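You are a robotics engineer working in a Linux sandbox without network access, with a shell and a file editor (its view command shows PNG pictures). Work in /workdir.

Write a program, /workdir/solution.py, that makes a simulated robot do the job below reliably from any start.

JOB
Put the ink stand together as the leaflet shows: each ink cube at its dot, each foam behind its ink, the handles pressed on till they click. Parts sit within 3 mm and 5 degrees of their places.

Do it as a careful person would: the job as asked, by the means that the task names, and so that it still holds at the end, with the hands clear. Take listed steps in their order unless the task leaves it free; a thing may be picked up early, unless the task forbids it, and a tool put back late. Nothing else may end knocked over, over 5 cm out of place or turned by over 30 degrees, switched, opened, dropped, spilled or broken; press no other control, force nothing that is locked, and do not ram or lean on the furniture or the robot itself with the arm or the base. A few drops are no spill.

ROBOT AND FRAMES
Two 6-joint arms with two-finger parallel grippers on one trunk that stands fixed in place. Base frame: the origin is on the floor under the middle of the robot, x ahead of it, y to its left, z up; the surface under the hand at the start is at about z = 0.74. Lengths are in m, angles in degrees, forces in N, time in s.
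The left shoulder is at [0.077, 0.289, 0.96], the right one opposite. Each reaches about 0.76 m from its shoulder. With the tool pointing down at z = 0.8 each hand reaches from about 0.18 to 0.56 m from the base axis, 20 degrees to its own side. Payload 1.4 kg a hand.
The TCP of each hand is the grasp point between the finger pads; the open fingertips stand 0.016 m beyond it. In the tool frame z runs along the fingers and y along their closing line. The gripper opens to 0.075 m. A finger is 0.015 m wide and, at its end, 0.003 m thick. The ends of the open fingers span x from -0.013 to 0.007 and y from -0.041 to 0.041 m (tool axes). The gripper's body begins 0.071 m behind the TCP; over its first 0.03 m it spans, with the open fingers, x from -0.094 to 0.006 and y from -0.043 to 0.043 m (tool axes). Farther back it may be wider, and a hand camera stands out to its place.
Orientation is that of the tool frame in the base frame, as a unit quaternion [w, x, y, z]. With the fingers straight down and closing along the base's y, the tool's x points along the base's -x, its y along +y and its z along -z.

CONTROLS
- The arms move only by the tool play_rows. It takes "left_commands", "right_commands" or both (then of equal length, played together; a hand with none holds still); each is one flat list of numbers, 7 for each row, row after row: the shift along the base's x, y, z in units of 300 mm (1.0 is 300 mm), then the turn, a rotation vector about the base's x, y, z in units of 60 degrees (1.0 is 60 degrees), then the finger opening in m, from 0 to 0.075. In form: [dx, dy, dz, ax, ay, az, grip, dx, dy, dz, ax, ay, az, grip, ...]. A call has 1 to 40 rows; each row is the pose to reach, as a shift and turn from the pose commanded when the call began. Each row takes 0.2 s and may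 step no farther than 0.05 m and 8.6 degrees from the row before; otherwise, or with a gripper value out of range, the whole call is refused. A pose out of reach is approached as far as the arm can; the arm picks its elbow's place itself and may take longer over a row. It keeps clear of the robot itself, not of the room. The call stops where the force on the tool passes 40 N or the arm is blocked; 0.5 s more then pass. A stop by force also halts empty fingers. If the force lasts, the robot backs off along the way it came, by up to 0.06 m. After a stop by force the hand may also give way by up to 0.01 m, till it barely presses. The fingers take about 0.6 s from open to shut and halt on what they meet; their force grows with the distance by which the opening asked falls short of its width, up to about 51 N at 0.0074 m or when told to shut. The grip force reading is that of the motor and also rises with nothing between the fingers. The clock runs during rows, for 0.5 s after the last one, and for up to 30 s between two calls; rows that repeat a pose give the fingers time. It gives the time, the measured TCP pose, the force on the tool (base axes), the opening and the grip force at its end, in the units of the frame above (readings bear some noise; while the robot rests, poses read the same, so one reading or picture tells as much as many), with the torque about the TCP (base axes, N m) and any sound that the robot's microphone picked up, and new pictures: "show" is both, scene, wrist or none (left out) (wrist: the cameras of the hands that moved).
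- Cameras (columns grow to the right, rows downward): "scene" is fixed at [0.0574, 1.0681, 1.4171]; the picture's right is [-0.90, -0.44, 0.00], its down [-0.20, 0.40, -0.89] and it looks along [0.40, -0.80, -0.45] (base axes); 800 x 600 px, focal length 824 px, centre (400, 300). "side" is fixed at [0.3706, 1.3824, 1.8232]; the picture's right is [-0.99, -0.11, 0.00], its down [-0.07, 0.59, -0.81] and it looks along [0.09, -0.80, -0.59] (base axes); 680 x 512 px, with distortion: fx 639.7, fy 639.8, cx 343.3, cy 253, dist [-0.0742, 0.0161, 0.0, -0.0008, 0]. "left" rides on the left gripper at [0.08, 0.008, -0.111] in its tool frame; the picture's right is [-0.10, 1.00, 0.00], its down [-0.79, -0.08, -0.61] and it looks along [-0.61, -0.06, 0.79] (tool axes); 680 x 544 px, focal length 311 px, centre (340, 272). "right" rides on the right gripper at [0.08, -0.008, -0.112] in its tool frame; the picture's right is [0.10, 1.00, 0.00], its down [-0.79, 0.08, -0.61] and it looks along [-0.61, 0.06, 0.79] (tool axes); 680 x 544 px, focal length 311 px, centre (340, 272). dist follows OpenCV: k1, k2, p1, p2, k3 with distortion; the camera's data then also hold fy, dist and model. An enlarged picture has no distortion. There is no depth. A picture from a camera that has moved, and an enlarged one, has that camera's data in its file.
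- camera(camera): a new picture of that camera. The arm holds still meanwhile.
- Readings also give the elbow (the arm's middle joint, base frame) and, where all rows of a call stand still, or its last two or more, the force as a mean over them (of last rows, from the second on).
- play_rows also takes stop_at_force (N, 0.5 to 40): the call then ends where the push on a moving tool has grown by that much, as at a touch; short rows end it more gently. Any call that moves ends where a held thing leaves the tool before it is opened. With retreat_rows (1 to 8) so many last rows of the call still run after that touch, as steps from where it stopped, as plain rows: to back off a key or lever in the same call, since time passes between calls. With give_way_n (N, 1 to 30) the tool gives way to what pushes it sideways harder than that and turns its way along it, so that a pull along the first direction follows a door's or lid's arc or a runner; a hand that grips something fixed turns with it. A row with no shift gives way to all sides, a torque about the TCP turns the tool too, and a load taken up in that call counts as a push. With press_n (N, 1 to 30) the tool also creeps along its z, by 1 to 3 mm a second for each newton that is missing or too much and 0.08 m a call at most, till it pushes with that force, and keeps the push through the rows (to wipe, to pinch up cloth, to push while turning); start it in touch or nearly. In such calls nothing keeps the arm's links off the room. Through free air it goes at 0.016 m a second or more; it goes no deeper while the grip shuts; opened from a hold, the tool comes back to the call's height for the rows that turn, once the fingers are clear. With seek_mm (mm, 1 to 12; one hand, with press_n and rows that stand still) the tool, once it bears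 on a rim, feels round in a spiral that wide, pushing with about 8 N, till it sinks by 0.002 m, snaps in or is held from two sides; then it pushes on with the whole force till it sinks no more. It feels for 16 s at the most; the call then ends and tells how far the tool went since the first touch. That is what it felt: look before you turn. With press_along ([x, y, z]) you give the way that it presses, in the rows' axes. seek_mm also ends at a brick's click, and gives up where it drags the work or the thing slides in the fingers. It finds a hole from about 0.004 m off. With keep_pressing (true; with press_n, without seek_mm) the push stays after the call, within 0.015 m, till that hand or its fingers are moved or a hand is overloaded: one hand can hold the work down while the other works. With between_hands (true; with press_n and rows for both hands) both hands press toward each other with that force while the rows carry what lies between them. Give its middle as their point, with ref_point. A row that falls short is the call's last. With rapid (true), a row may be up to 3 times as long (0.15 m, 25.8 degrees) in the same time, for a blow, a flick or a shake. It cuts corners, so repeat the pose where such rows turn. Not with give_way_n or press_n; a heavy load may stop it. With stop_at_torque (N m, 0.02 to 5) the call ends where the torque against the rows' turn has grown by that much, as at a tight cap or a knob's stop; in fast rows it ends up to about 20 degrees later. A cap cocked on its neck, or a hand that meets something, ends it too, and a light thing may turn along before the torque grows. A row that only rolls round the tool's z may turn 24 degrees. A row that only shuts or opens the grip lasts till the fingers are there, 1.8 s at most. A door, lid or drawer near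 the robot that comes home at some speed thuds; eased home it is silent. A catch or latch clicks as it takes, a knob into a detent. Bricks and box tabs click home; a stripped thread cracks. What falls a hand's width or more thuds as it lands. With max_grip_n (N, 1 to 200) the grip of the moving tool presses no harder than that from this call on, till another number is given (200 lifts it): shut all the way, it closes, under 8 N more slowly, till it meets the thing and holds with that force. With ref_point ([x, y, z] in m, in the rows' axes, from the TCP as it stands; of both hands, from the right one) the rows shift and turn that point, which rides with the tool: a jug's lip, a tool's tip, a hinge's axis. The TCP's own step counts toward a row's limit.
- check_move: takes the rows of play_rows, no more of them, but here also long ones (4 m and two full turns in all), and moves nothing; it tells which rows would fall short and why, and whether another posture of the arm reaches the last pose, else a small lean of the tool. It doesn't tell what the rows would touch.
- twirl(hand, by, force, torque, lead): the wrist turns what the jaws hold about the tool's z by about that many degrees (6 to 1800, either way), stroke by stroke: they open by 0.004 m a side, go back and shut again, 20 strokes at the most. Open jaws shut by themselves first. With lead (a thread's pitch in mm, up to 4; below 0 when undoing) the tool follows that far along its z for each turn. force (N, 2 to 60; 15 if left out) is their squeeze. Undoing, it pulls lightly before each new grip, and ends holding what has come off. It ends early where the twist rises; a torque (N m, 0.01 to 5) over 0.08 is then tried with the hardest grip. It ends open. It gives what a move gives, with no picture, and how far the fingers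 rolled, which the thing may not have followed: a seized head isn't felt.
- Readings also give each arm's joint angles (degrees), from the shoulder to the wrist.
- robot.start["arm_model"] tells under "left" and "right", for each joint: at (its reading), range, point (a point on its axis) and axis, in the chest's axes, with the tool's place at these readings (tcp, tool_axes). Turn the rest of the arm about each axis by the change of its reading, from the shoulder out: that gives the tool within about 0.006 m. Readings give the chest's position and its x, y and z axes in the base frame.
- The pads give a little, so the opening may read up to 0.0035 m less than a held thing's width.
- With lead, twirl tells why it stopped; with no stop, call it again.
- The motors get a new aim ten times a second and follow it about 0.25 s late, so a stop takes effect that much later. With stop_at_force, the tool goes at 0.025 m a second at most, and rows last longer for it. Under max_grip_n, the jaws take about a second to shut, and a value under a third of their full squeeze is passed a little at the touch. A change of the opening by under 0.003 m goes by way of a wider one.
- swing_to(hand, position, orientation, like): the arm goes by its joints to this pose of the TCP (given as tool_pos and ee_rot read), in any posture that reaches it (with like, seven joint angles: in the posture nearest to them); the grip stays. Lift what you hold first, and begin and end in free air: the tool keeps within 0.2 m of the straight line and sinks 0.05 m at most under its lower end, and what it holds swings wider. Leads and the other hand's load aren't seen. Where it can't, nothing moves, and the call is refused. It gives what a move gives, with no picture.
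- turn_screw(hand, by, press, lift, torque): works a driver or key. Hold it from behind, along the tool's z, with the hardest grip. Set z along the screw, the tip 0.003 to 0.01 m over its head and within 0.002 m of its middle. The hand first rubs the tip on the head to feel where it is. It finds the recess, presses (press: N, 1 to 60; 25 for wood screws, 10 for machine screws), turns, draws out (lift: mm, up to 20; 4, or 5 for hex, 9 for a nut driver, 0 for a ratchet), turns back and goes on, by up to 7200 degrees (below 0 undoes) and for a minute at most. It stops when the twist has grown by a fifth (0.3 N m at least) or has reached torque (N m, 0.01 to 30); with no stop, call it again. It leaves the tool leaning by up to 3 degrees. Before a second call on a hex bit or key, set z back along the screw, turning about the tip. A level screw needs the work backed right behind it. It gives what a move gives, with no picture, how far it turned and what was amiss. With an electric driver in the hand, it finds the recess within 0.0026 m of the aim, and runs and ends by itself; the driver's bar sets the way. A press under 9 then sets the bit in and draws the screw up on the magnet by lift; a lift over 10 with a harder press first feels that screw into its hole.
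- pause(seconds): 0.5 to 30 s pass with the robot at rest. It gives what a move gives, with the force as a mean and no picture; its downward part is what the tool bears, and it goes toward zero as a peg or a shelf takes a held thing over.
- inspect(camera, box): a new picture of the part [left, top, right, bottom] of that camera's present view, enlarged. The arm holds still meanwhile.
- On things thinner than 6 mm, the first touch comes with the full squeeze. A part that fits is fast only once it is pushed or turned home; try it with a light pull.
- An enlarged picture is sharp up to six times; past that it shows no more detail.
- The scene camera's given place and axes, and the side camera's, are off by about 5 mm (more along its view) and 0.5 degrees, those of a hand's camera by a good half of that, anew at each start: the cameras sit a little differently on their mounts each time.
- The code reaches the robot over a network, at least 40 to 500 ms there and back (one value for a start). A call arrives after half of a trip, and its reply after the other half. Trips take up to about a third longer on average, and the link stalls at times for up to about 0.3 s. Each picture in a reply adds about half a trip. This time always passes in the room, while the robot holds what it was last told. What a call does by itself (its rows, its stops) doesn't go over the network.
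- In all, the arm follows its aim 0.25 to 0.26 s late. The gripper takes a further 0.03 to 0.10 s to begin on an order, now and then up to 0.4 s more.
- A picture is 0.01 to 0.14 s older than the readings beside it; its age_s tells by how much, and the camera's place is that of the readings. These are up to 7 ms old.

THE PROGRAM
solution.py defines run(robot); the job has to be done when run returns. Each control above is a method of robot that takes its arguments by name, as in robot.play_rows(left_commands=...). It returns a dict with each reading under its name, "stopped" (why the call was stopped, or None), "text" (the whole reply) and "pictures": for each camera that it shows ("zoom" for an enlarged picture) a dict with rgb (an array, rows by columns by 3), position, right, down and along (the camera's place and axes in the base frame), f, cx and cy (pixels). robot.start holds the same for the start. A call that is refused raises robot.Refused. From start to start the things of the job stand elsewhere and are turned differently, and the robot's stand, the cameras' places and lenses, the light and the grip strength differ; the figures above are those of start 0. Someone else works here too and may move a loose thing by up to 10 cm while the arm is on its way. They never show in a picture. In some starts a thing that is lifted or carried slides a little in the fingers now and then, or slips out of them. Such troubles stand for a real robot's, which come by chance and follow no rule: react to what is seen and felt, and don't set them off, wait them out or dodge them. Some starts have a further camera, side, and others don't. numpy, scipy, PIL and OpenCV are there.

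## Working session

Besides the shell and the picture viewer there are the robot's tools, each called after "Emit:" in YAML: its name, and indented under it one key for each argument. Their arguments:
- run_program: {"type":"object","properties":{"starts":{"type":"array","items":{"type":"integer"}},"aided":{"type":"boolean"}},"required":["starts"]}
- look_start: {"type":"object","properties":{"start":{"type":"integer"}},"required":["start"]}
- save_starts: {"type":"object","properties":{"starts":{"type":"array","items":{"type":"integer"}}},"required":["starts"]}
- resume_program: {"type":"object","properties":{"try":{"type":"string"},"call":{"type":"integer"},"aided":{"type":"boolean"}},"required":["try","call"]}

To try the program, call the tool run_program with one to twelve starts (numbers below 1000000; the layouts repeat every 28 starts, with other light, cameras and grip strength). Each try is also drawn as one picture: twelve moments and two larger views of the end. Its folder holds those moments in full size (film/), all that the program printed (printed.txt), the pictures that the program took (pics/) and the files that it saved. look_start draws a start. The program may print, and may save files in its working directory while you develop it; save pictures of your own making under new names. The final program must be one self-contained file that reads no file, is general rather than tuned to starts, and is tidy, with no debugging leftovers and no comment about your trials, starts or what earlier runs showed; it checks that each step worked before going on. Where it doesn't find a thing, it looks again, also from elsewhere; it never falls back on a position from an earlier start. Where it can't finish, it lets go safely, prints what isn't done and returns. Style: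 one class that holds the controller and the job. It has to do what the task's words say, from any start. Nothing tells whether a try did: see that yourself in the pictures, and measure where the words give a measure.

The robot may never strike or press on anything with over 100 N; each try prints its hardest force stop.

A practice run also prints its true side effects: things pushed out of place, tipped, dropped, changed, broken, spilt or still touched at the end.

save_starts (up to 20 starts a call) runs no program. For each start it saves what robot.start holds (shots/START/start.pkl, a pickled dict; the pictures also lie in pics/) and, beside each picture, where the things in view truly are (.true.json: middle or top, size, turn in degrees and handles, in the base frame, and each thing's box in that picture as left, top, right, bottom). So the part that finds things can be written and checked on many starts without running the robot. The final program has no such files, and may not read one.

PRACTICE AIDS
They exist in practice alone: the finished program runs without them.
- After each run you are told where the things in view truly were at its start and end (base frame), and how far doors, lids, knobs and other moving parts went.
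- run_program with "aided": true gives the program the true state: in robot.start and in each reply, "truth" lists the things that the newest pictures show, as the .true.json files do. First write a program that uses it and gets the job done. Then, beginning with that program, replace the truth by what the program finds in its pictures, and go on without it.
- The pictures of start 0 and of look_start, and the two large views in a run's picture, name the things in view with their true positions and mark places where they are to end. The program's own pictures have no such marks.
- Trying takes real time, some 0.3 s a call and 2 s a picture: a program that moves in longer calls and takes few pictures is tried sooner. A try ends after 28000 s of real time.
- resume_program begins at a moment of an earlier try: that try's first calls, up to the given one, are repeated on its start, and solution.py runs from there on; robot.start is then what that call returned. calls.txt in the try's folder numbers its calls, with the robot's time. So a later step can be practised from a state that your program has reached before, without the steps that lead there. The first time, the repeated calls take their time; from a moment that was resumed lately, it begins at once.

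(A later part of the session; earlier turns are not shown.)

Emit:
run_program:
  starts: [73,74,75,76,77,78,79,80,81,82,83,84]
  aided: false

```text
start 73: the program ran to its end; ended at 579 s after 467 calls; force stops 0; side effects: none; picture: runs/039_start73/film.png
truly, at the start (base frame, m): beech upright middle [0.49, 0.245, 0.785], turned -90.0 degrees; beech upright middle [0.49, 0.325, 0.785], turned -90.0 degrees; well bar middle [0.605, 0.277, 0.765], turned -90.0 degrees; mint green ink cube middle [0.47, -0.198, 0.76], turned -90.0 degrees; mint green blending foam middle [0.534, -0.249, 0.756], turned -86.0 degrees; teal ink cube middle [0.47, -0.266, 0.76], turned -90.0 degrees; teal blending foam middle [0.523, -0.12, 0.756], turned -138.0 degrees; blue ink cube middle [0.47, -0.13, 0.76], turned -90.0 degrees; blue blending foam middle [0.535, -0.198, 0.756], turned -90.0 degrees; beech handle middle [0.59, -0.13, 0.78], turned -60.0 degrees; beech handle middle [0.6, -0.198, 0.78], turned -90.0 degrees; beech handle middle [0.6, -0.266, 0.78], turned -90.0 degrees; ink stand base middle [0.492, 0.045, 0.76], turned -90.0 degrees; ink project board middle [0.565, 0.045, 0.751], turned -90.0 degrees
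truly, at the end (base frame, m): beech upright middle [0.528, -0.057, 0.793], turned -90.0 degrees; beech upright middle [0.528, 0.147, 0.793], turned -90.0 degrees; well bar middle [0.527, 0.045, 0.822], turned -90.0 degrees; mint green ink cube middle [0.461, 0.104, 0.772], turned -91.0 degrees; mint green blending foam middle [0.528, 0.107, 0.83], turned -57.0 degrees; teal ink cube middle [0.46, 0.045, 0.772], turned -89.0 degrees; teal blending foam middle [0.528, 0.047, 0.83], turned 175.0 degrees; blue ink cube middle [0.46, -0.014, 0.772], turned -89.0 degrees; blue blending foam middle [0.526, -0.014, 0.83], turned -90.0 degrees; beech handle middle [0.528, 0.107, 0.87], turned -14.0 degrees; beech handle middle [0.528, 0.047, 0.87], turned -76.0 degrees; beech handle middle [0.526, -0.014, 0.87], turned -60.0 degrees; teal tea towel middle [0.507, 0.557, 0.749], its own corners [[0.405, 0.679, 0.741], [0.416, 0.435, 0.741], [0.596, 0.432, 0.742], [0.607, 0.677, 0.741]], 53% lying open; ink stand base middle [0.492, 0.045, 0.76], turned -90.0 degrees
The ink stand is together.

start 74: the program ran to its end; ended at 625 s after 463 calls; force stops 0; side effects: none; picture: runs/039_start74/film.png
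truly, at the start (base frame, m): beech upright middle [0.49, 0.195, 0.785], turned -90.0 degrees; beech upright middle [0.49, 0.275, 0.785], turned -90.0 degrees; well bar middle [0.605, 0.227, 0.765], turned -90.0 degrees; mint green ink cube middle [0.47, -0.248, 0.76], turned -90.0 degrees; mint green blending foam middle [0.535, -0.316, 0.756], turned -90.0 degrees; teal ink cube middle [0.47, -0.316, 0.76], turned -90.0 degrees; teal blending foam middle [0.535, -0.18, 0.756], turned -90.0 degrees; blue ink cube middle [0.47, -0.18, 0.76], turned -90.0 degrees; blue blending foam middle [0.535, -0.248, 0.756], turned -90.0 degrees; beech handle middle [0.595, -0.163, 0.78], turned -62.0 degrees; beech handle middle [0.586, -0.258, 0.78], turned -141.0 degrees; beech handle middle [0.6, -0.316, 0.78], turned -90.0 degrees; ink stand base middle [0.492, -0.005, 0.76], turned -90.0 degrees; ink project board middle [0.565, -0.005, 0.751], turned -90.0 degrees
truly, at the end (base frame, m): beech upright middle [0.528, -0.107, 0.793], turned -90.0 degrees; beech upright middle [0.528, 0.097, 0.793], turned -90.0 degrees; well bar middle [0.528, -0.005, 0.822], turned -90.0 degrees; mint green ink cube middle [0.459, 0.055, 0.772], turned -90.0 degrees; mint green blending foam middle [0.529, 0.057, 0.83], turned -77.0 degrees; teal ink cube middle [0.459, -0.004, 0.772], turned -90.0 degrees; teal blending foam middle [0.527, -0.005, 0.83], turned -140.0 degrees; blue ink cube middle [0.461, -0.065, 0.772], turned -90.0 degrees; blue blending foam middle [0.528, -0.063, 0.83], turned -91.0 degrees; beech handle middle [0.529, 0.057, 0.87], turned -62.0 degrees; beech handle middle [0.527, -0.005, 0.87], turned -123.0 degrees; beech handle middle [0.528, -0.063,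 0.87], turned -75.0 degrees; teal tea towel middle [0.506, 0.507, 0.749], its own corners [[0.404, 0.629, 0.741], [0.416, 0.385, 0.741], [0.596, 0.383, 0.742], [0.606, 0.628, 0.741]], 53% lying open; ink stand base middle [0.492, -0.005, 0.76], turned -90.0 degrees
The ink stand is together.

start 75: the program ran to its end; ended at 508 s after 433 calls; force stops 0; side effects: none; picture: runs/039_start75/film.png
truly, at the start (base frame, m): beech upright middle [0.49, 0.195, 0.785], turned -90.0 degrees; beech upright middle [0.49, 0.275, 0.785], turned -90.0 degrees; well bar middle [0.605, 0.227, 0.765], turned -90.0 degrees; mint green ink cube middle [0.47, -0.248, 0.76], turned -90.0 degrees; mint green blending foam middle [0.535, -0.316, 0.756], turned -90.0 degrees; teal ink cube middle [0.452, -0.307, 0.76], turned 158.0 degrees; teal blending foam middle [0.535, -0.18, 0.756], turned -90.0 degrees; blue ink cube middle [0.47, -0.18, 0.76], turned -90.0 degrees; blue blending foam middle [0.535, -0.248, 0.756], turned -90.0 degrees; beech handle middle [0.588, -0.192, 0.78], turned 26.0 degrees; beech handle middle [0.6, -0.248, 0.78], turned -90.0 degrees; beech handle middle [0.6, -0.316, 0.78], turned -90.0 degrees; ink stand base middle [0.492, -0.005, 0.76], turned -90.0 degrees; ink project board middle [0.565, -0.005, 0.751], turned -90.0 degrees
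truly, at the end (base frame, m): beech upright middle [0.527, -0.107, 0.793], turned -90.0 degrees; beech upright middle [0.527, 0.097, 0.793], turned -90.0 degrees; well bar middle [0.527, -0.005, 0.822], turned -90.0 degrees; mint green ink cube middle [0.46, 0.055, 0.772], turned -90.0 degrees; mint green blending foam middle [0.528, 0.056, 0.83], turned -45.0 degrees; teal ink cube middle [0.46, -0.005, 0.772], turned -180.0 degrees; teal blending foam middle [0.527, -0.004, 0.83], turned -77.0 degrees; blue ink cube middle [0.461, -0.065, 0.772], turned -90.0 degrees; blue blending foam middle [0.527, -0.064, 0.83], turned -87.0 degrees; beech handle middle [0.528, 0.056, 0.87], turned 56.0 degrees; beech handle middle [0.527, -0.004, 0.87], turned -75.0 degrees; beech handle middle [0.527, -0.064, 0.87], turned -90.0 degrees; teal tea towel middle [0.507, 0.507, 0.749], its own corners [[0.405, 0.629, 0.741], [0.416, 0.385, 0.741], [0.596, 0.382, 0.742], [0.607, 0.627, 0.741]], 53% lying open; ink stand base middle [0.492, -0.005, 0.76], turned -90.0 degrees
Trying again: the cube isn't where it was.
The ink stand is together.

start 76: the program ran to its end; ended at 584 s after 427 calls; force stops 0; side effects: none; picture: runs/039_start76/film.png
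truly, at the start (base frame, m): beech upright middle [0.49, 0.245, 0.785], turned -90.0 degrees; beech upright middle [0.49, 0.325, 0.785], turned -90.0 degrees; well bar middle [0.605, 0.277, 0.765], turned -90.0 degrees; mint green ink cube middle [0.47, -0.198, 0.76], turned -90.0 degrees; mint green blending foam middle [0.535, -0.266, 0.756], turned -90.0 degrees; teal ink cube middle [0.477, -0.284, 0.76], turned -50.0 degrees; teal blending foam middle [0.541, -0.116, 0.756], turned 36.0 degrees; blue ink cube middle [0.478, -0.13, 0.76], turned -99.0 degrees; blue blending foam middle [0.533, -0.181, 0.756], turned 95.0 degrees; beech handle middle [0.6, -0.13, 0.78], turned -90.0 degrees; beech handle middle [0.6, -0.198, 0.78], turned -90.0 degrees; beech handle middle [0.6, -0.266, 0.78], turned -90.0 degrees; ink stand base middle [0.492, 0.045, 0.76], turned -90.0 degrees; ink project board middle [0.565, 0.045, 0.751], turned -90.0 degrees
truly, at the end (base frame, m): beech upright middle [0.527, -0.057, 0.793], turned -90.0 degrees; beech upright middle [0.528, 0.147, 0.793], turned -90.0 degrees; well bar middle [0.527, 0.045, 0.822], turned -90.0 degrees; mint green ink cube middle [0.459, 0.105, 0.772], turned -90.0 degrees; mint green blending foam middle [0.528, 0.105, 0.83], turned -40.0 degrees; teal ink cube middle [0.46, 0.045, 0.772], turned -90.0 degrees; teal blending foam middle [0.528, 0.046, 0.83], turned -27.0 degrees; blue ink cube middle [0.461, -0.015, 0.772], turned -90.0 degrees; blue blending foam middle [0.526, -0.014, 0.83], turned 144.0 degrees; beech handle middle [0.528, 0.105, 0.87], turned -60.0 degrees; beech handle middle [0.528, 0.046, 0.87], turned -60.0 degrees; beech handle middle [0.526, -0.014, 0.87], turned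 -75.0 degrees; teal tea towel middle [0.507, 0.557, 0.749], its own corners [[0.405, 0.679, 0.741], [0.416, 0.435, 0.741], [0.596, 0.432, 0.742], [0.607, 0.677, 0.741]], 53% lying open; ink stand base middle [0.492, 0.045, 0.76], turned -90.0 degrees
Trying again: the foam isn't where it was.
The ink stand is together.

start 77: the program ran to its end; ended at 569 s after 445 calls; force stops 0; side effects: none; picture: runs/039_start77/film.png
truly, at the start (base frame, m): beech upright middle [0.49, 0.195, 0.785], turned -90.0 degrees; beech upright middle [0.49, 0.275, 0.785], turned -90.0 degrees; well bar middle [0.605, 0.227, 0.765], turned -90.0 degrees; mint green ink cube middle [0.47, -0.248, 0.76], turned -90.0 degrees; mint green blending foam middle [0.535, -0.316, 0.756], turned -90.0 degrees; teal ink cube middle [0.46, -0.326, 0.76], turned -129.0 degrees; teal blending foam middle [0.535, -0.18, 0.756], turned -90.0 degrees; blue ink cube middle [0.465, -0.165, 0.76], turned -132.0 degrees; blue blending foam middle [0.535, -0.248, 0.756], turned -90.0 degrees; beech handle middle [0.6, -0.18, 0.78], turned -90.0 degrees; beech handle middle [0.6, -0.248, 0.78], turned -90.0 degrees; beech handle middle [0.6, -0.316, 0.78], turned -90.0 degrees; ink stand base middle [0.492, -0.005, 0.76], turned -90.0 degrees; ink project board middle [0.565, -0.005, 0.751], turned -90.0 degrees
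truly, at the end (base frame, m): beech upright middle [0.527, -0.107, 0.793], turned -90.0 degrees; beech upright middle [0.527, 0.098, 0.793], turned -90.0 degrees; well bar middle [0.526, -0.004, 0.822], turned -90.0 degrees; mint green ink cube middle [0.46, 0.054, 0.772], turned -90.0 degrees; mint green blending foam middle [0.527, 0.057, 0.83], turned -44.0 degrees; teal ink cube middle [0.46, -0.004, 0.772], turned -90.0 degrees; teal blending foam middle [0.527, -0.003, 0.83], turned -75.0 degrees; blue ink cube middle [0.459, -0.065, 0.772], turned -180.0 degrees; blue blending foam middle [0.527, -0.063, 0.83], turned -90.0 degrees; beech handle middle [0.527, 0.057, 0.87], turned -60.0 degrees; beech handle middle [0.527, -0.003, 0.87], turned -75.0 degrees; beech handle middle [0.527, -0.063, 0.87], turned -60.0 degrees; teal tea towel middle [0.507, 0.507, 0.749], its own corners [[0.405, 0.629, 0.741], [0.416, 0.385, 0.741], [0.596, 0.382, 0.742], [0.607, 0.627, 0.741]], 53% lying open; ink stand base middle [0.492, -0.005, 0.76], turned -90.0 degrees
The ink stand is together.

start 78: the program ran to its end; ended at 563 s after 413 calls; force stops 0; side effects: none; picture: runs/039_start78/film.png
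truly, at the start (base frame, m): beech upright middle [0.49, 0.245, 0.785], turned -90.0 degrees; beech upright middle [0.49, 0.325, 0.785], turned -90.0 degrees; well bar middle [0.605, 0.277, 0.765], turned -90.0 degrees; mint green ink cube middle [0.482, -0.214, 0.76], turned 151.0 degrees; mint green blending foam middle [0.535, -0.266, 0.756], turned -90.0 degrees; teal ink cube middle [0.47, -0.266, 0.76], turned -90.0 degrees; teal blending foam middle [0.535, -0.13, 0.756], turned -90.0 degrees; blue ink cube middle [0.47, -0.13, 0.76], turned -90.0 degrees; blue blending foam middle [0.535, -0.198, 0.756], turned -90.0 degrees; beech handle middle [0.608, -0.14, 0.78], turned -106.0 degrees; beech handle middle [0.6, -0.198, 0.78], turned -90.0 degrees; beech handle middle [0.6, -0.266, 0.78], turned -90.0 degrees; ink stand base middle [0.492, 0.045, 0.76], turned -90.0 degrees; ink project board middle [0.565, 0.045, 0.751], turned -90.0 degrees
truly, at the end (base frame, m): beech upright middle [0.528, -0.057, 0.793], turned -90.0 degrees; beech upright middle [0.528, 0.147, 0.793], turned -90.0 degrees; well bar middle [0.528, 0.045, 0.822], turned -90.0 degrees; mint green ink cube middle [0.459, 0.106, 0.772], turned -180.0 degrees; mint green blending foam middle [0.529, 0.106, 0.83], turned -74.0 degrees; teal ink cube middle [0.461, 0.046, 0.772], turned 180.0 degrees; teal blending foam middle [0.528, 0.046, 0.83], turned -123.0 degrees; blue ink cube middle [0.46, -0.015, 0.772], turned -90.0 degrees; blue blending foam middle [0.527, -0.014, 0.83], turned -89.0 degrees; beech handle middle [0.529, 0.106, 0.87], turned -60.0 degrees; beech handle middle [0.528, 0.046, 0.87], turned -75.0 degrees; beech handle middle [0.527, -0.014, 0.87], turned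 -90.0 degrees; teal tea towel middle [0.507, 0.557, 0.749], its own corners [[0.405, 0.679, 0.741], [0.416, 0.435, 0.741], [0.596, 0.432, 0.742], [0.607, 0.677, 0.741]], 53% lying open; ink stand base middle [0.492, 0.045, 0.76], turned -90.0 degrees
The ink stand is together.

start 79: the program ran to its end; ended at 585 s after 437 calls; force stops 0; side effects: none; picture: runs/039_start79/film.png
truly, at the start (base frame, m): beech upright middle [0.49, 0.195, 0.785], turned -90.0 degrees; beech upright middle [0.49, 0.275, 0.785], turned -90.0 degrees; well bar middle [0.605, 0.227, 0.765], turned -90.0 degrees; mint green ink cube middle [0.47, -0.248, 0.76], turned -90.0 degrees; mint green blending foam middle [0.535, -0.316, 0.756], turned -90.0 degrees; teal ink cube middle [0.464, -0.329, 0.76], turned -108.0 degrees; teal blending foam middle [0.547, -0.198, 0.756], turned 96.0 degrees; blue ink cube middle [0.47, -0.18, 0.76], turned -90.0 degrees; blue blending foam middle [0.535, -0.248, 0.756], turned -90.0 degrees; beech handle middle [0.601, -0.193, 0.78], turned 36.0 degrees; beech handle middle [0.6, -0.248, 0.78], turned -90.0 degrees; beech handle middle [0.6, -0.316, 0.78], turned -90.0 degrees; ink stand base middle [0.492, -0.005, 0.76], turned -90.0 degrees; ink project board middle [0.565, -0.005, 0.751], turned -90.0 degrees
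truly, at the end (base frame, m): beech upright middle [0.528, -0.107, 0.793], turned -90.0 degrees; beech upright middle [0.528, 0.097, 0.793], turned -90.0 degrees; well bar middle [0.528, -0.005, 0.822], turned -90.0 degrees; mint green ink cube middle [0.46, 0.055, 0.772], turned -90.0 degrees; mint green blending foam middle [0.528, 0.056, 0.83], turned -47.0 degrees; teal ink cube middle [0.46, -0.006, 0.772], turned -90.0 degrees; teal blending foam middle [0.528, -0.004, 0.83], turned 111.0 degrees; blue ink cube middle [0.46, -0.065, 0.772], turned -90.0 degrees; blue blending foam middle [0.528, -0.064, 0.83], turned -76.0 degrees; beech handle middle [0.528, 0.056, 0.87], turned 51.0 degrees; beech handle middle [0.528, -0.004, 0.87], turned -60.0 degrees; beech handle middle [0.528, -0.064, 0.87], turned -75.0 degrees; teal tea towel middle [0.507, 0.507, 0.749], its own corners [[0.405, 0.629, 0.741], [0.416, 0.385, 0.741], [0.596, 0.382, 0.742], [0.607, 0.627, 0.741]], 53% lying open; ink stand base middle [0.492, -0.005, 0.76], turned -90.0 degrees
The ink stand is together.

start 80: the program ran to its end; ended at 596 s after 452 calls; force stops 0; side effects: none; picture: runs/039_start80/film.png
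truly, at the start (base frame, m): beech upright middle [0.49, 0.195, 0.785], turned -90.0 degrees; beech upright middle [0.49, 0.275, 0.785], turned -90.0 degrees; well bar middle [0.605, 0.227, 0.765], turned -90.0 degrees; mint green ink cube middle [0.47, -0.248, 0.76], turned -90.0 degrees; mint green blending foam middle [0.552, -0.327, 0.756], turned -84.0 degrees; teal ink cube middle [0.47, -0.316, 0.76], turned -90.0 degrees; teal blending foam middle [0.55, -0.167, 0.756], turned -144.0 degrees; blue ink cube middle [0.47, -0.18, 0.76], turned -90.0 degrees; blue blending foam middle [0.535, -0.248, 0.756], turned -90.0 degrees; beech handle middle [0.6, -0.18, 0.78], turned -90.0 degrees; beech handle middle [0.6, -0.248, 0.78], turned -90.0 degrees; beech handle middle [0.6, -0.316, 0.78], turned -90.0 degrees; ink stand base middle [0.492, -0.005, 0.76], turned -90.0 degrees; ink project board middle [0.565, -0.005, 0.751], turned -90.0 degrees
truly, at the end (base frame, m): beech upright middle [0.527, -0.107, 0.793], turned -90.0 degrees; beech upright middle [0.527, 0.097, 0.793], turned -90.0 degrees; well bar middle [0.527, -0.005, 0.822], turned -90.0 degrees; mint green ink cube middle [0.461, 0.055, 0.772], turned -90.0 degrees; mint green blending foam middle [0.527, 0.056, 0.83], turned -57.0 degrees; teal ink cube middle [0.46, -0.005, 0.772], turned -89.0 degrees; teal blending foam middle [0.527, -0.005, 0.83], turned 167.0 degrees; blue ink cube middle [0.459, -0.065, 0.772], turned -90.0 degrees; blue blending foam middle [0.526, -0.066, 0.83], turned -90.0 degrees; beech handle middle [0.527, 0.056, 0.87], turned -60.0 degrees; beech handle middle [0.527, -0.005, 0.87], turned -75.0 degrees; beech handle middle [0.526, -0.066, 0.87], turned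 -90.0 degrees; teal tea towel middle [0.506, 0.507, 0.749], its own corners [[0.404, 0.629, 0.741], [0.416, 0.385, 0.741], [0.596, 0.383, 0.742], [0.606, 0.628, 0.741]], 53% lying open; ink stand base middle [0.492, -0.005, 0.76], turned -90.0 degrees
The ink stand is together.

start 81: the program ran to its end; ended at 518 s after 425 calls; force stops 0; side effects: none; picture: runs/039_start81/film.png
truly, at the start (base frame, m): beech upright middle [0.49, 0.195, 0.785], turned -90.0 degrees; beech upright middle [0.49, 0.275, 0.785], turned -90.0 degrees; well bar middle [0.605, 0.227, 0.765], turned -90.0 degrees; mint green ink cube middle [0.47, -0.248, 0.76], turned -90.0 degrees; mint green blending foam middle [0.535, -0.316, 0.756], turned -90.0 degrees; teal ink cube middle [0.47, -0.316, 0.76], turned -90.0 degrees; teal blending foam middle [0.535, -0.18, 0.756], turned -90.0 degrees; blue ink cube middle [0.47, -0.18, 0.76], turned -90.0 degrees; blue blending foam middle [0.535, -0.248, 0.756], turned -90.0 degrees; beech handle middle [0.592, -0.191, 0.78], turned 83.0 degrees; beech handle middle [0.6, -0.248, 0.78], turned -90.0 degrees; beech handle middle [0.6, -0.316, 0.78], turned -90.0 degrees; ink stand base middle [0.492, -0.005, 0.76], turned -90.0 degrees; ink project board middle [0.565, -0.005, 0.751], turned -90.0 degrees
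truly, at the end (base frame, m): beech upright middle [0.527, -0.107, 0.793], turned -90.0 degrees; beech upright middle [0.527, 0.097, 0.793], turned -90.0 degrees; well bar middle [0.528, -0.005, 0.822], turned -90.0 degrees; mint green ink cube middle [0.459, 0.055, 0.772], turned -90.0 degrees; mint green blending foam middle [0.528, 0.056, 0.83], turned -46.0 degrees; teal ink cube middle [0.46, -0.004, 0.772], turned -89.0 degrees; teal blending foam middle [0.528, -0.005, 0.83], turned -134.0 degrees; blue ink cube middle [0.461, -0.064, 0.772], turned -90.0 degrees; blue blending foam middle [0.527, -0.064, 0.83], turned -46.0 degrees; beech handle middle [0.528, 0.056, 0.87], turned 97.0 degrees; beech handle middle [0.528, -0.005, 0.87], turned -60.0 degrees; beech handle middle [0.527, -0.064, 0.87], turned -75.0 degrees; teal tea towel middle [0.507, 0.507, 0.749], its own corners [[0.405, 0.629, 0.741], [0.416, 0.385, 0.741], [0.596, 0.382, 0.742], [0.607, 0.627, 0.741]], 53% lying open; ink stand base middle [0.492, -0.005, 0.76], turned -90.0 degrees
The ink stand is together.

start 82: the program ran to its end; ended at 533 s after 453 calls; force stops 0; side effects: none; picture: runs/039_start82/film.png
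truly, at the start (base frame, m): beech upright middle [0.49, 0.145, 0.785], turned -90.0 degrees; beech upright middle [0.49, 0.225, 0.785], turned -90.0 degrees; well bar middle [0.605, 0.177, 0.765], turned -90.0 degrees; mint green ink cube middle [0.457, -0.303, 0.76], turned -168.0 degrees; mint green blending foam middle [0.524, -0.386, 0.756], turned -172.0 degrees; teal ink cube middle [0.47, -0.366, 0.76], turned -90.0 degrees; teal blending foam middle [0.535, -0.23, 0.756], turned -90.0 degrees; blue ink cube middle [0.47, -0.23, 0.76], turned -90.0 degrees; blue blending foam middle [0.535, -0.298, 0.756], turned -90.0 degrees; beech handle middle [0.6, -0.23, 0.78], turned -90.0 degrees; beech handle middle [0.6, -0.298, 0.78], turned -90.0 degrees; beech handle middle [0.62, -0.382, 0.78], turned -76.0 degrees; ink stand base middle [0.492, -0.055, 0.76], turned -90.0 degrees; ink project board middle [0.565, -0.055, 0.751], turned -90.0 degrees
truly, at the end (base frame, m): beech upright middle [0.528, -0.157, 0.793], turned -90.0 degrees; beech upright middle [0.528, 0.047, 0.793], turned -90.0 degrees; well bar middle [0.528, -0.054, 0.822], turned -90.0 degrees; mint green ink cube middle [0.46, 0.005, 0.772], turned -180.0 degrees; mint green blending foam middle [0.528, 0.007, 0.83], turned -155.0 degrees; teal ink cube middle [0.459, -0.055, 0.772], turned -90.0 degrees; teal blending foam middle [0.529, -0.054, 0.83], turned -92.0 degrees; blue ink cube middle [0.46, -0.115, 0.772], turned -89.0 degrees; blue blending foam middle [0.529, -0.113, 0.83], turned -89.0 degrees; beech handle middle [0.528, 0.007, 0.87], turned -75.0 degrees; beech handle middle [0.529, -0.054, 0.87], turned -60.0 degrees; beech handle middle [0.529, -0.113, 0.87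], turned -75.0 degrees; teal tea towel middle [0.507, 0.457, 0.749], its own corners [[0.404, 0.579, 0.741], [0.416, 0.335, 0.741], [0.596, 0.333, 0.742], [0.606, 0.578, 0.741]], 53% lying open; ink stand base middle [0.492, -0.055, 0.76], turned -90.0 degrees
The ink stand is together.

start 83: the program ran to its end; ended at 664 s after 424 calls; force stops 0; side effects: none; picture: runs/039_start83/film.png
truly, at the start (base frame, m): beech upright middle [0.49, 0.195, 0.785], turned -90.0 degrees; beech upright middle [0.49, 0.275, 0.785], turned -90.0 degrees; well bar middle [0.605, 0.227, 0.765], turned -90.0 degrees; mint green ink cube middle [0.47, -0.248, 0.76], turned -90.0 degrees; mint green blending foam middle [0.535, -0.316, 0.756], turned -90.0 degrees; teal ink cube middle [0.47, -0.316, 0.76], turned -90.0 degrees; teal blending foam middle [0.526, -0.198, 0.756], turned -28.0 degrees; blue ink cube middle [0.47, -0.18, 0.76], turned -90.0 degrees; blue blending foam middle [0.535, -0.248, 0.756], turned -90.0 degrees; beech handle middle [0.6, -0.18, 0.78], turned -90.0 degrees; beech handle middle [0.6, -0.248, 0.78], turned -90.0 degrees; beech handle middle [0.6, -0.316, 0.78], turned -90.0 degrees; ink stand base middle [0.492, -0.005, 0.76], turned -90.0 degrees; ink project board middle [0.565, -0.005, 0.751], turned -90.0 degrees
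truly, at the end (base frame, m): beech upright middle [0.528, -0.107, 0.793], turned -90.0 degrees; beech upright middle [0.527, 0.097, 0.793], turned -90.0 degrees; well bar middle [0.528, -0.005, 0.822], turned -90.0 degrees; mint green ink cube middle [0.459, 0.055, 0.772], turned -90.0 degrees; mint green blending foam middle [0.529, 0.055, 0.83], turned -67.0 degrees; teal ink cube middle [0.46, -0.005, 0.772], turned -90.0 degrees; teal blending foam middle [0.529, -0.005, 0.83], turned 1.0 degrees; blue ink cube middle [0.46, -0.065, 0.772], turned -90.0 degrees; blue blending foam middle [0.529, -0.065, 0.83], turned -91.0 degrees; beech handle middle [0.529, 0.055, 0.87], turned -74.0 degrees; beech handle middle [0.529, -0.005, 0.87], turned -60.0 degrees; beech handle middle [0.529, -0.065, 0.87], turned -75.0 degrees; teal tea towel middle [0.507, 0.507, 0.749], its own corners [[0.405, 0.629, 0.741], [0.416, 0.385, 0.741], [0.596, 0.382, 0.742], [0.607, 0.627, 0.741]], 53% lying open; ink stand base middle [0.492, -0.005, 0.76], turned -90.0 degrees
The ink stand is together.

start 84: the program ran to its end; ended at 622 s after 461 calls; force stops 0; side effects: none; picture: runs/039_start84/film.png
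truly, at the start (base frame, m): beech upright middle [0.49, 0.245, 0.785], turned -90.0 degrees; beech upright middle [0.49, 0.325, 0.785], turned -90.0 degrees; well bar middle [0.605, 0.277, 0.765], turned -90.0 degrees; mint green ink cube middle [0.47, -0.198, 0.76], turned -90.0 degrees; mint green blending foam middle [0.535, -0.266, 0.756], turned -90.0 degrees; teal ink cube middle [0.47, -0.266, 0.76], turned -90.0 degrees; teal blending foam middle [0.535, -0.13, 0.756], turned -90.0 degrees; blue ink cube middle [0.488, -0.122, 0.76], turned -89.0 degrees; blue blending foam middle [0.535, -0.198, 0.756], turned -90.0 degrees; beech handle middle [0.6, -0.13, 0.78], turned -90.0 degrees; beech handle middle [0.6, -0.198, 0.78], turned -90.0 degrees; beech handle middle [0.603, -0.253, 0.78], turned 138.0 degrees; ink stand base middle [0.492, 0.045, 0.76], turned -90.0 degrees; ink project board middle [0.565, 0.045, 0.751], turned -90.0 degrees
truly, at the end (base frame, m): beech upright middle [0.527, -0.058, 0.793], turned -90.0 degrees; beech upright middle [0.528, 0.146, 0.793], turned -91.0 degrees; well bar middle [0.528, 0.043, 0.822], turned -90.0 degrees; mint green ink cube middle [0.46, 0.105, 0.772], turned -90.0 degrees; mint green blending foam middle [0.528, 0.105, 0.83], turned -45.0 degrees; teal ink cube middle [0.461, 0.044, 0.772], turned -90.0 degrees; teal blending foam middle [0.528, 0.045, 0.83], turned -129.0 degrees; blue ink cube middle [0.461, -0.015, 0.772], turned -90.0 degrees; blue blending foam middle [0.527, -0.015, 0.83], turned -45.0 degrees; beech handle middle [0.528, 0.105, 0.87], turned -90.0 degrees; beech handle middle [0.528, 0.045, 0.87], turned -60.0 degrees; beech handle middle [0.527, -0.015, 0.87], turned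 153.0 degrees; teal tea towel middle [0.507, 0.557, 0.749], its own corners [[0.405, 0.679, 0.741], [0.416, 0.435, 0.741], [0.596, 0.432, 0.742], [0.607, 0.677, 0.741]], 53% lying open; ink stand base middle [0.492, 0.044, 0.76], turned -90.0 degrees
The ink stand is together.
```

View /workdir/runs/039_start74/film.png

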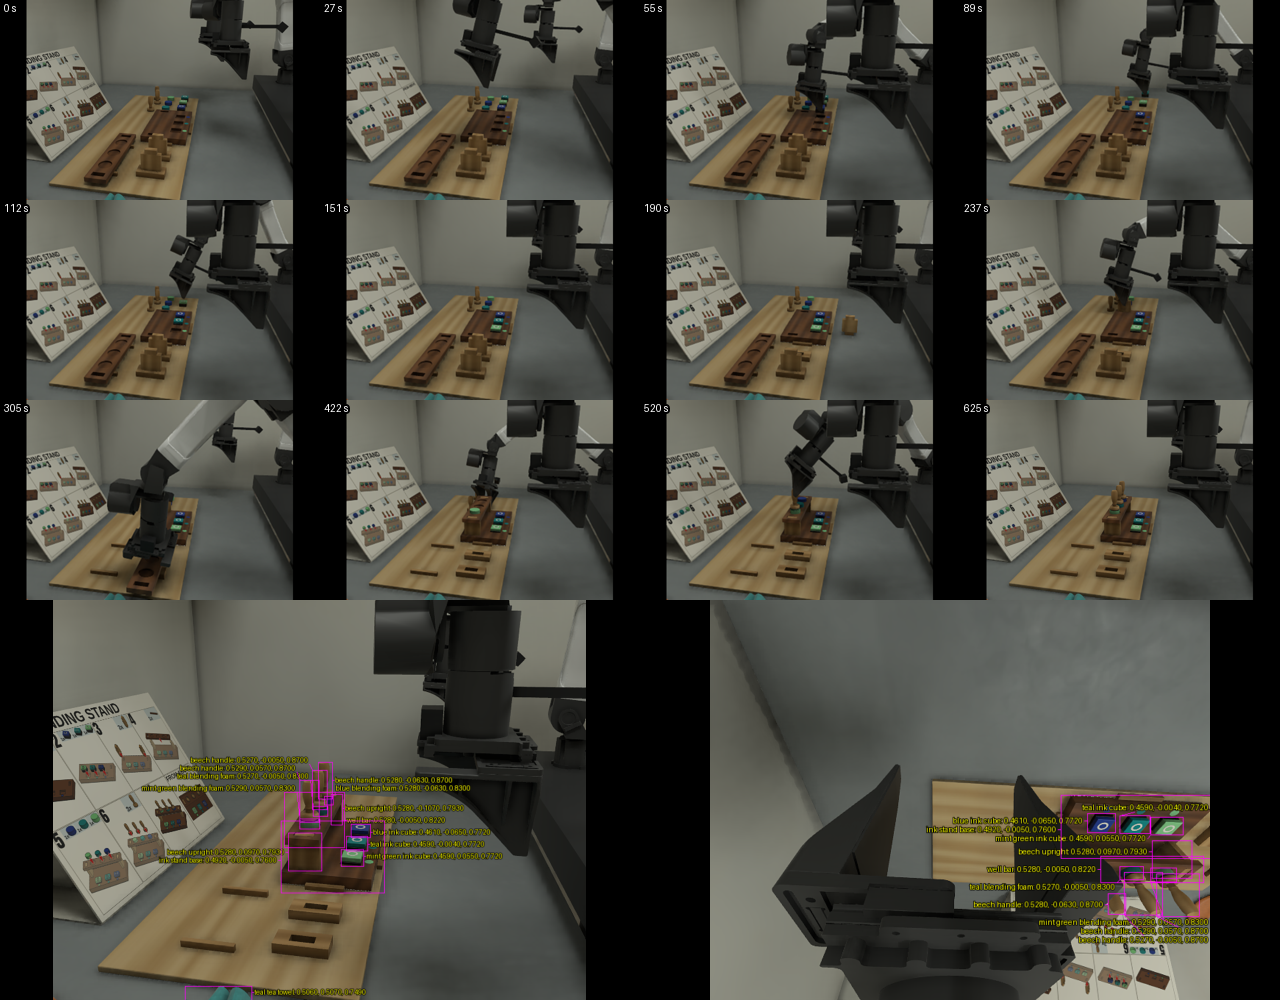

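```bash
cd /workdir; for d in runs/038_* runs/039_*; do cmp -s solution.py $d/solution.py || echo "differs $d"; done; cat runs/03[89]_*/printed.txt | sort | uniq -c; tail -5 solution.py; grep -c "" solution.py; grep -n -E "^class |^import |^from " solution.py
```

```text
     24 The ink stand is together.
      1 Trying again: the cube isn't where it was.
      2 Trying again: the foam isn't where it was.
      1 Trying again: the left arm was stopped: stopped in row 5 (left hand): the held thing left the tool; the commanded pose is now the measured one.
                self.park(arm)


def run(robot):
    InkStandJob(robot).run()
1797
9:import itertools
10:import re
11:from contextlib import suppress
12:from types import SimpleNamespace as Record
14:import cv2
15:import numpy as np
16:from scipy.spatial import ConvexHull
17:from scipy.spatial.transform import Rotation
895:class Trouble(Exception):
899:class InkStandJob:
```

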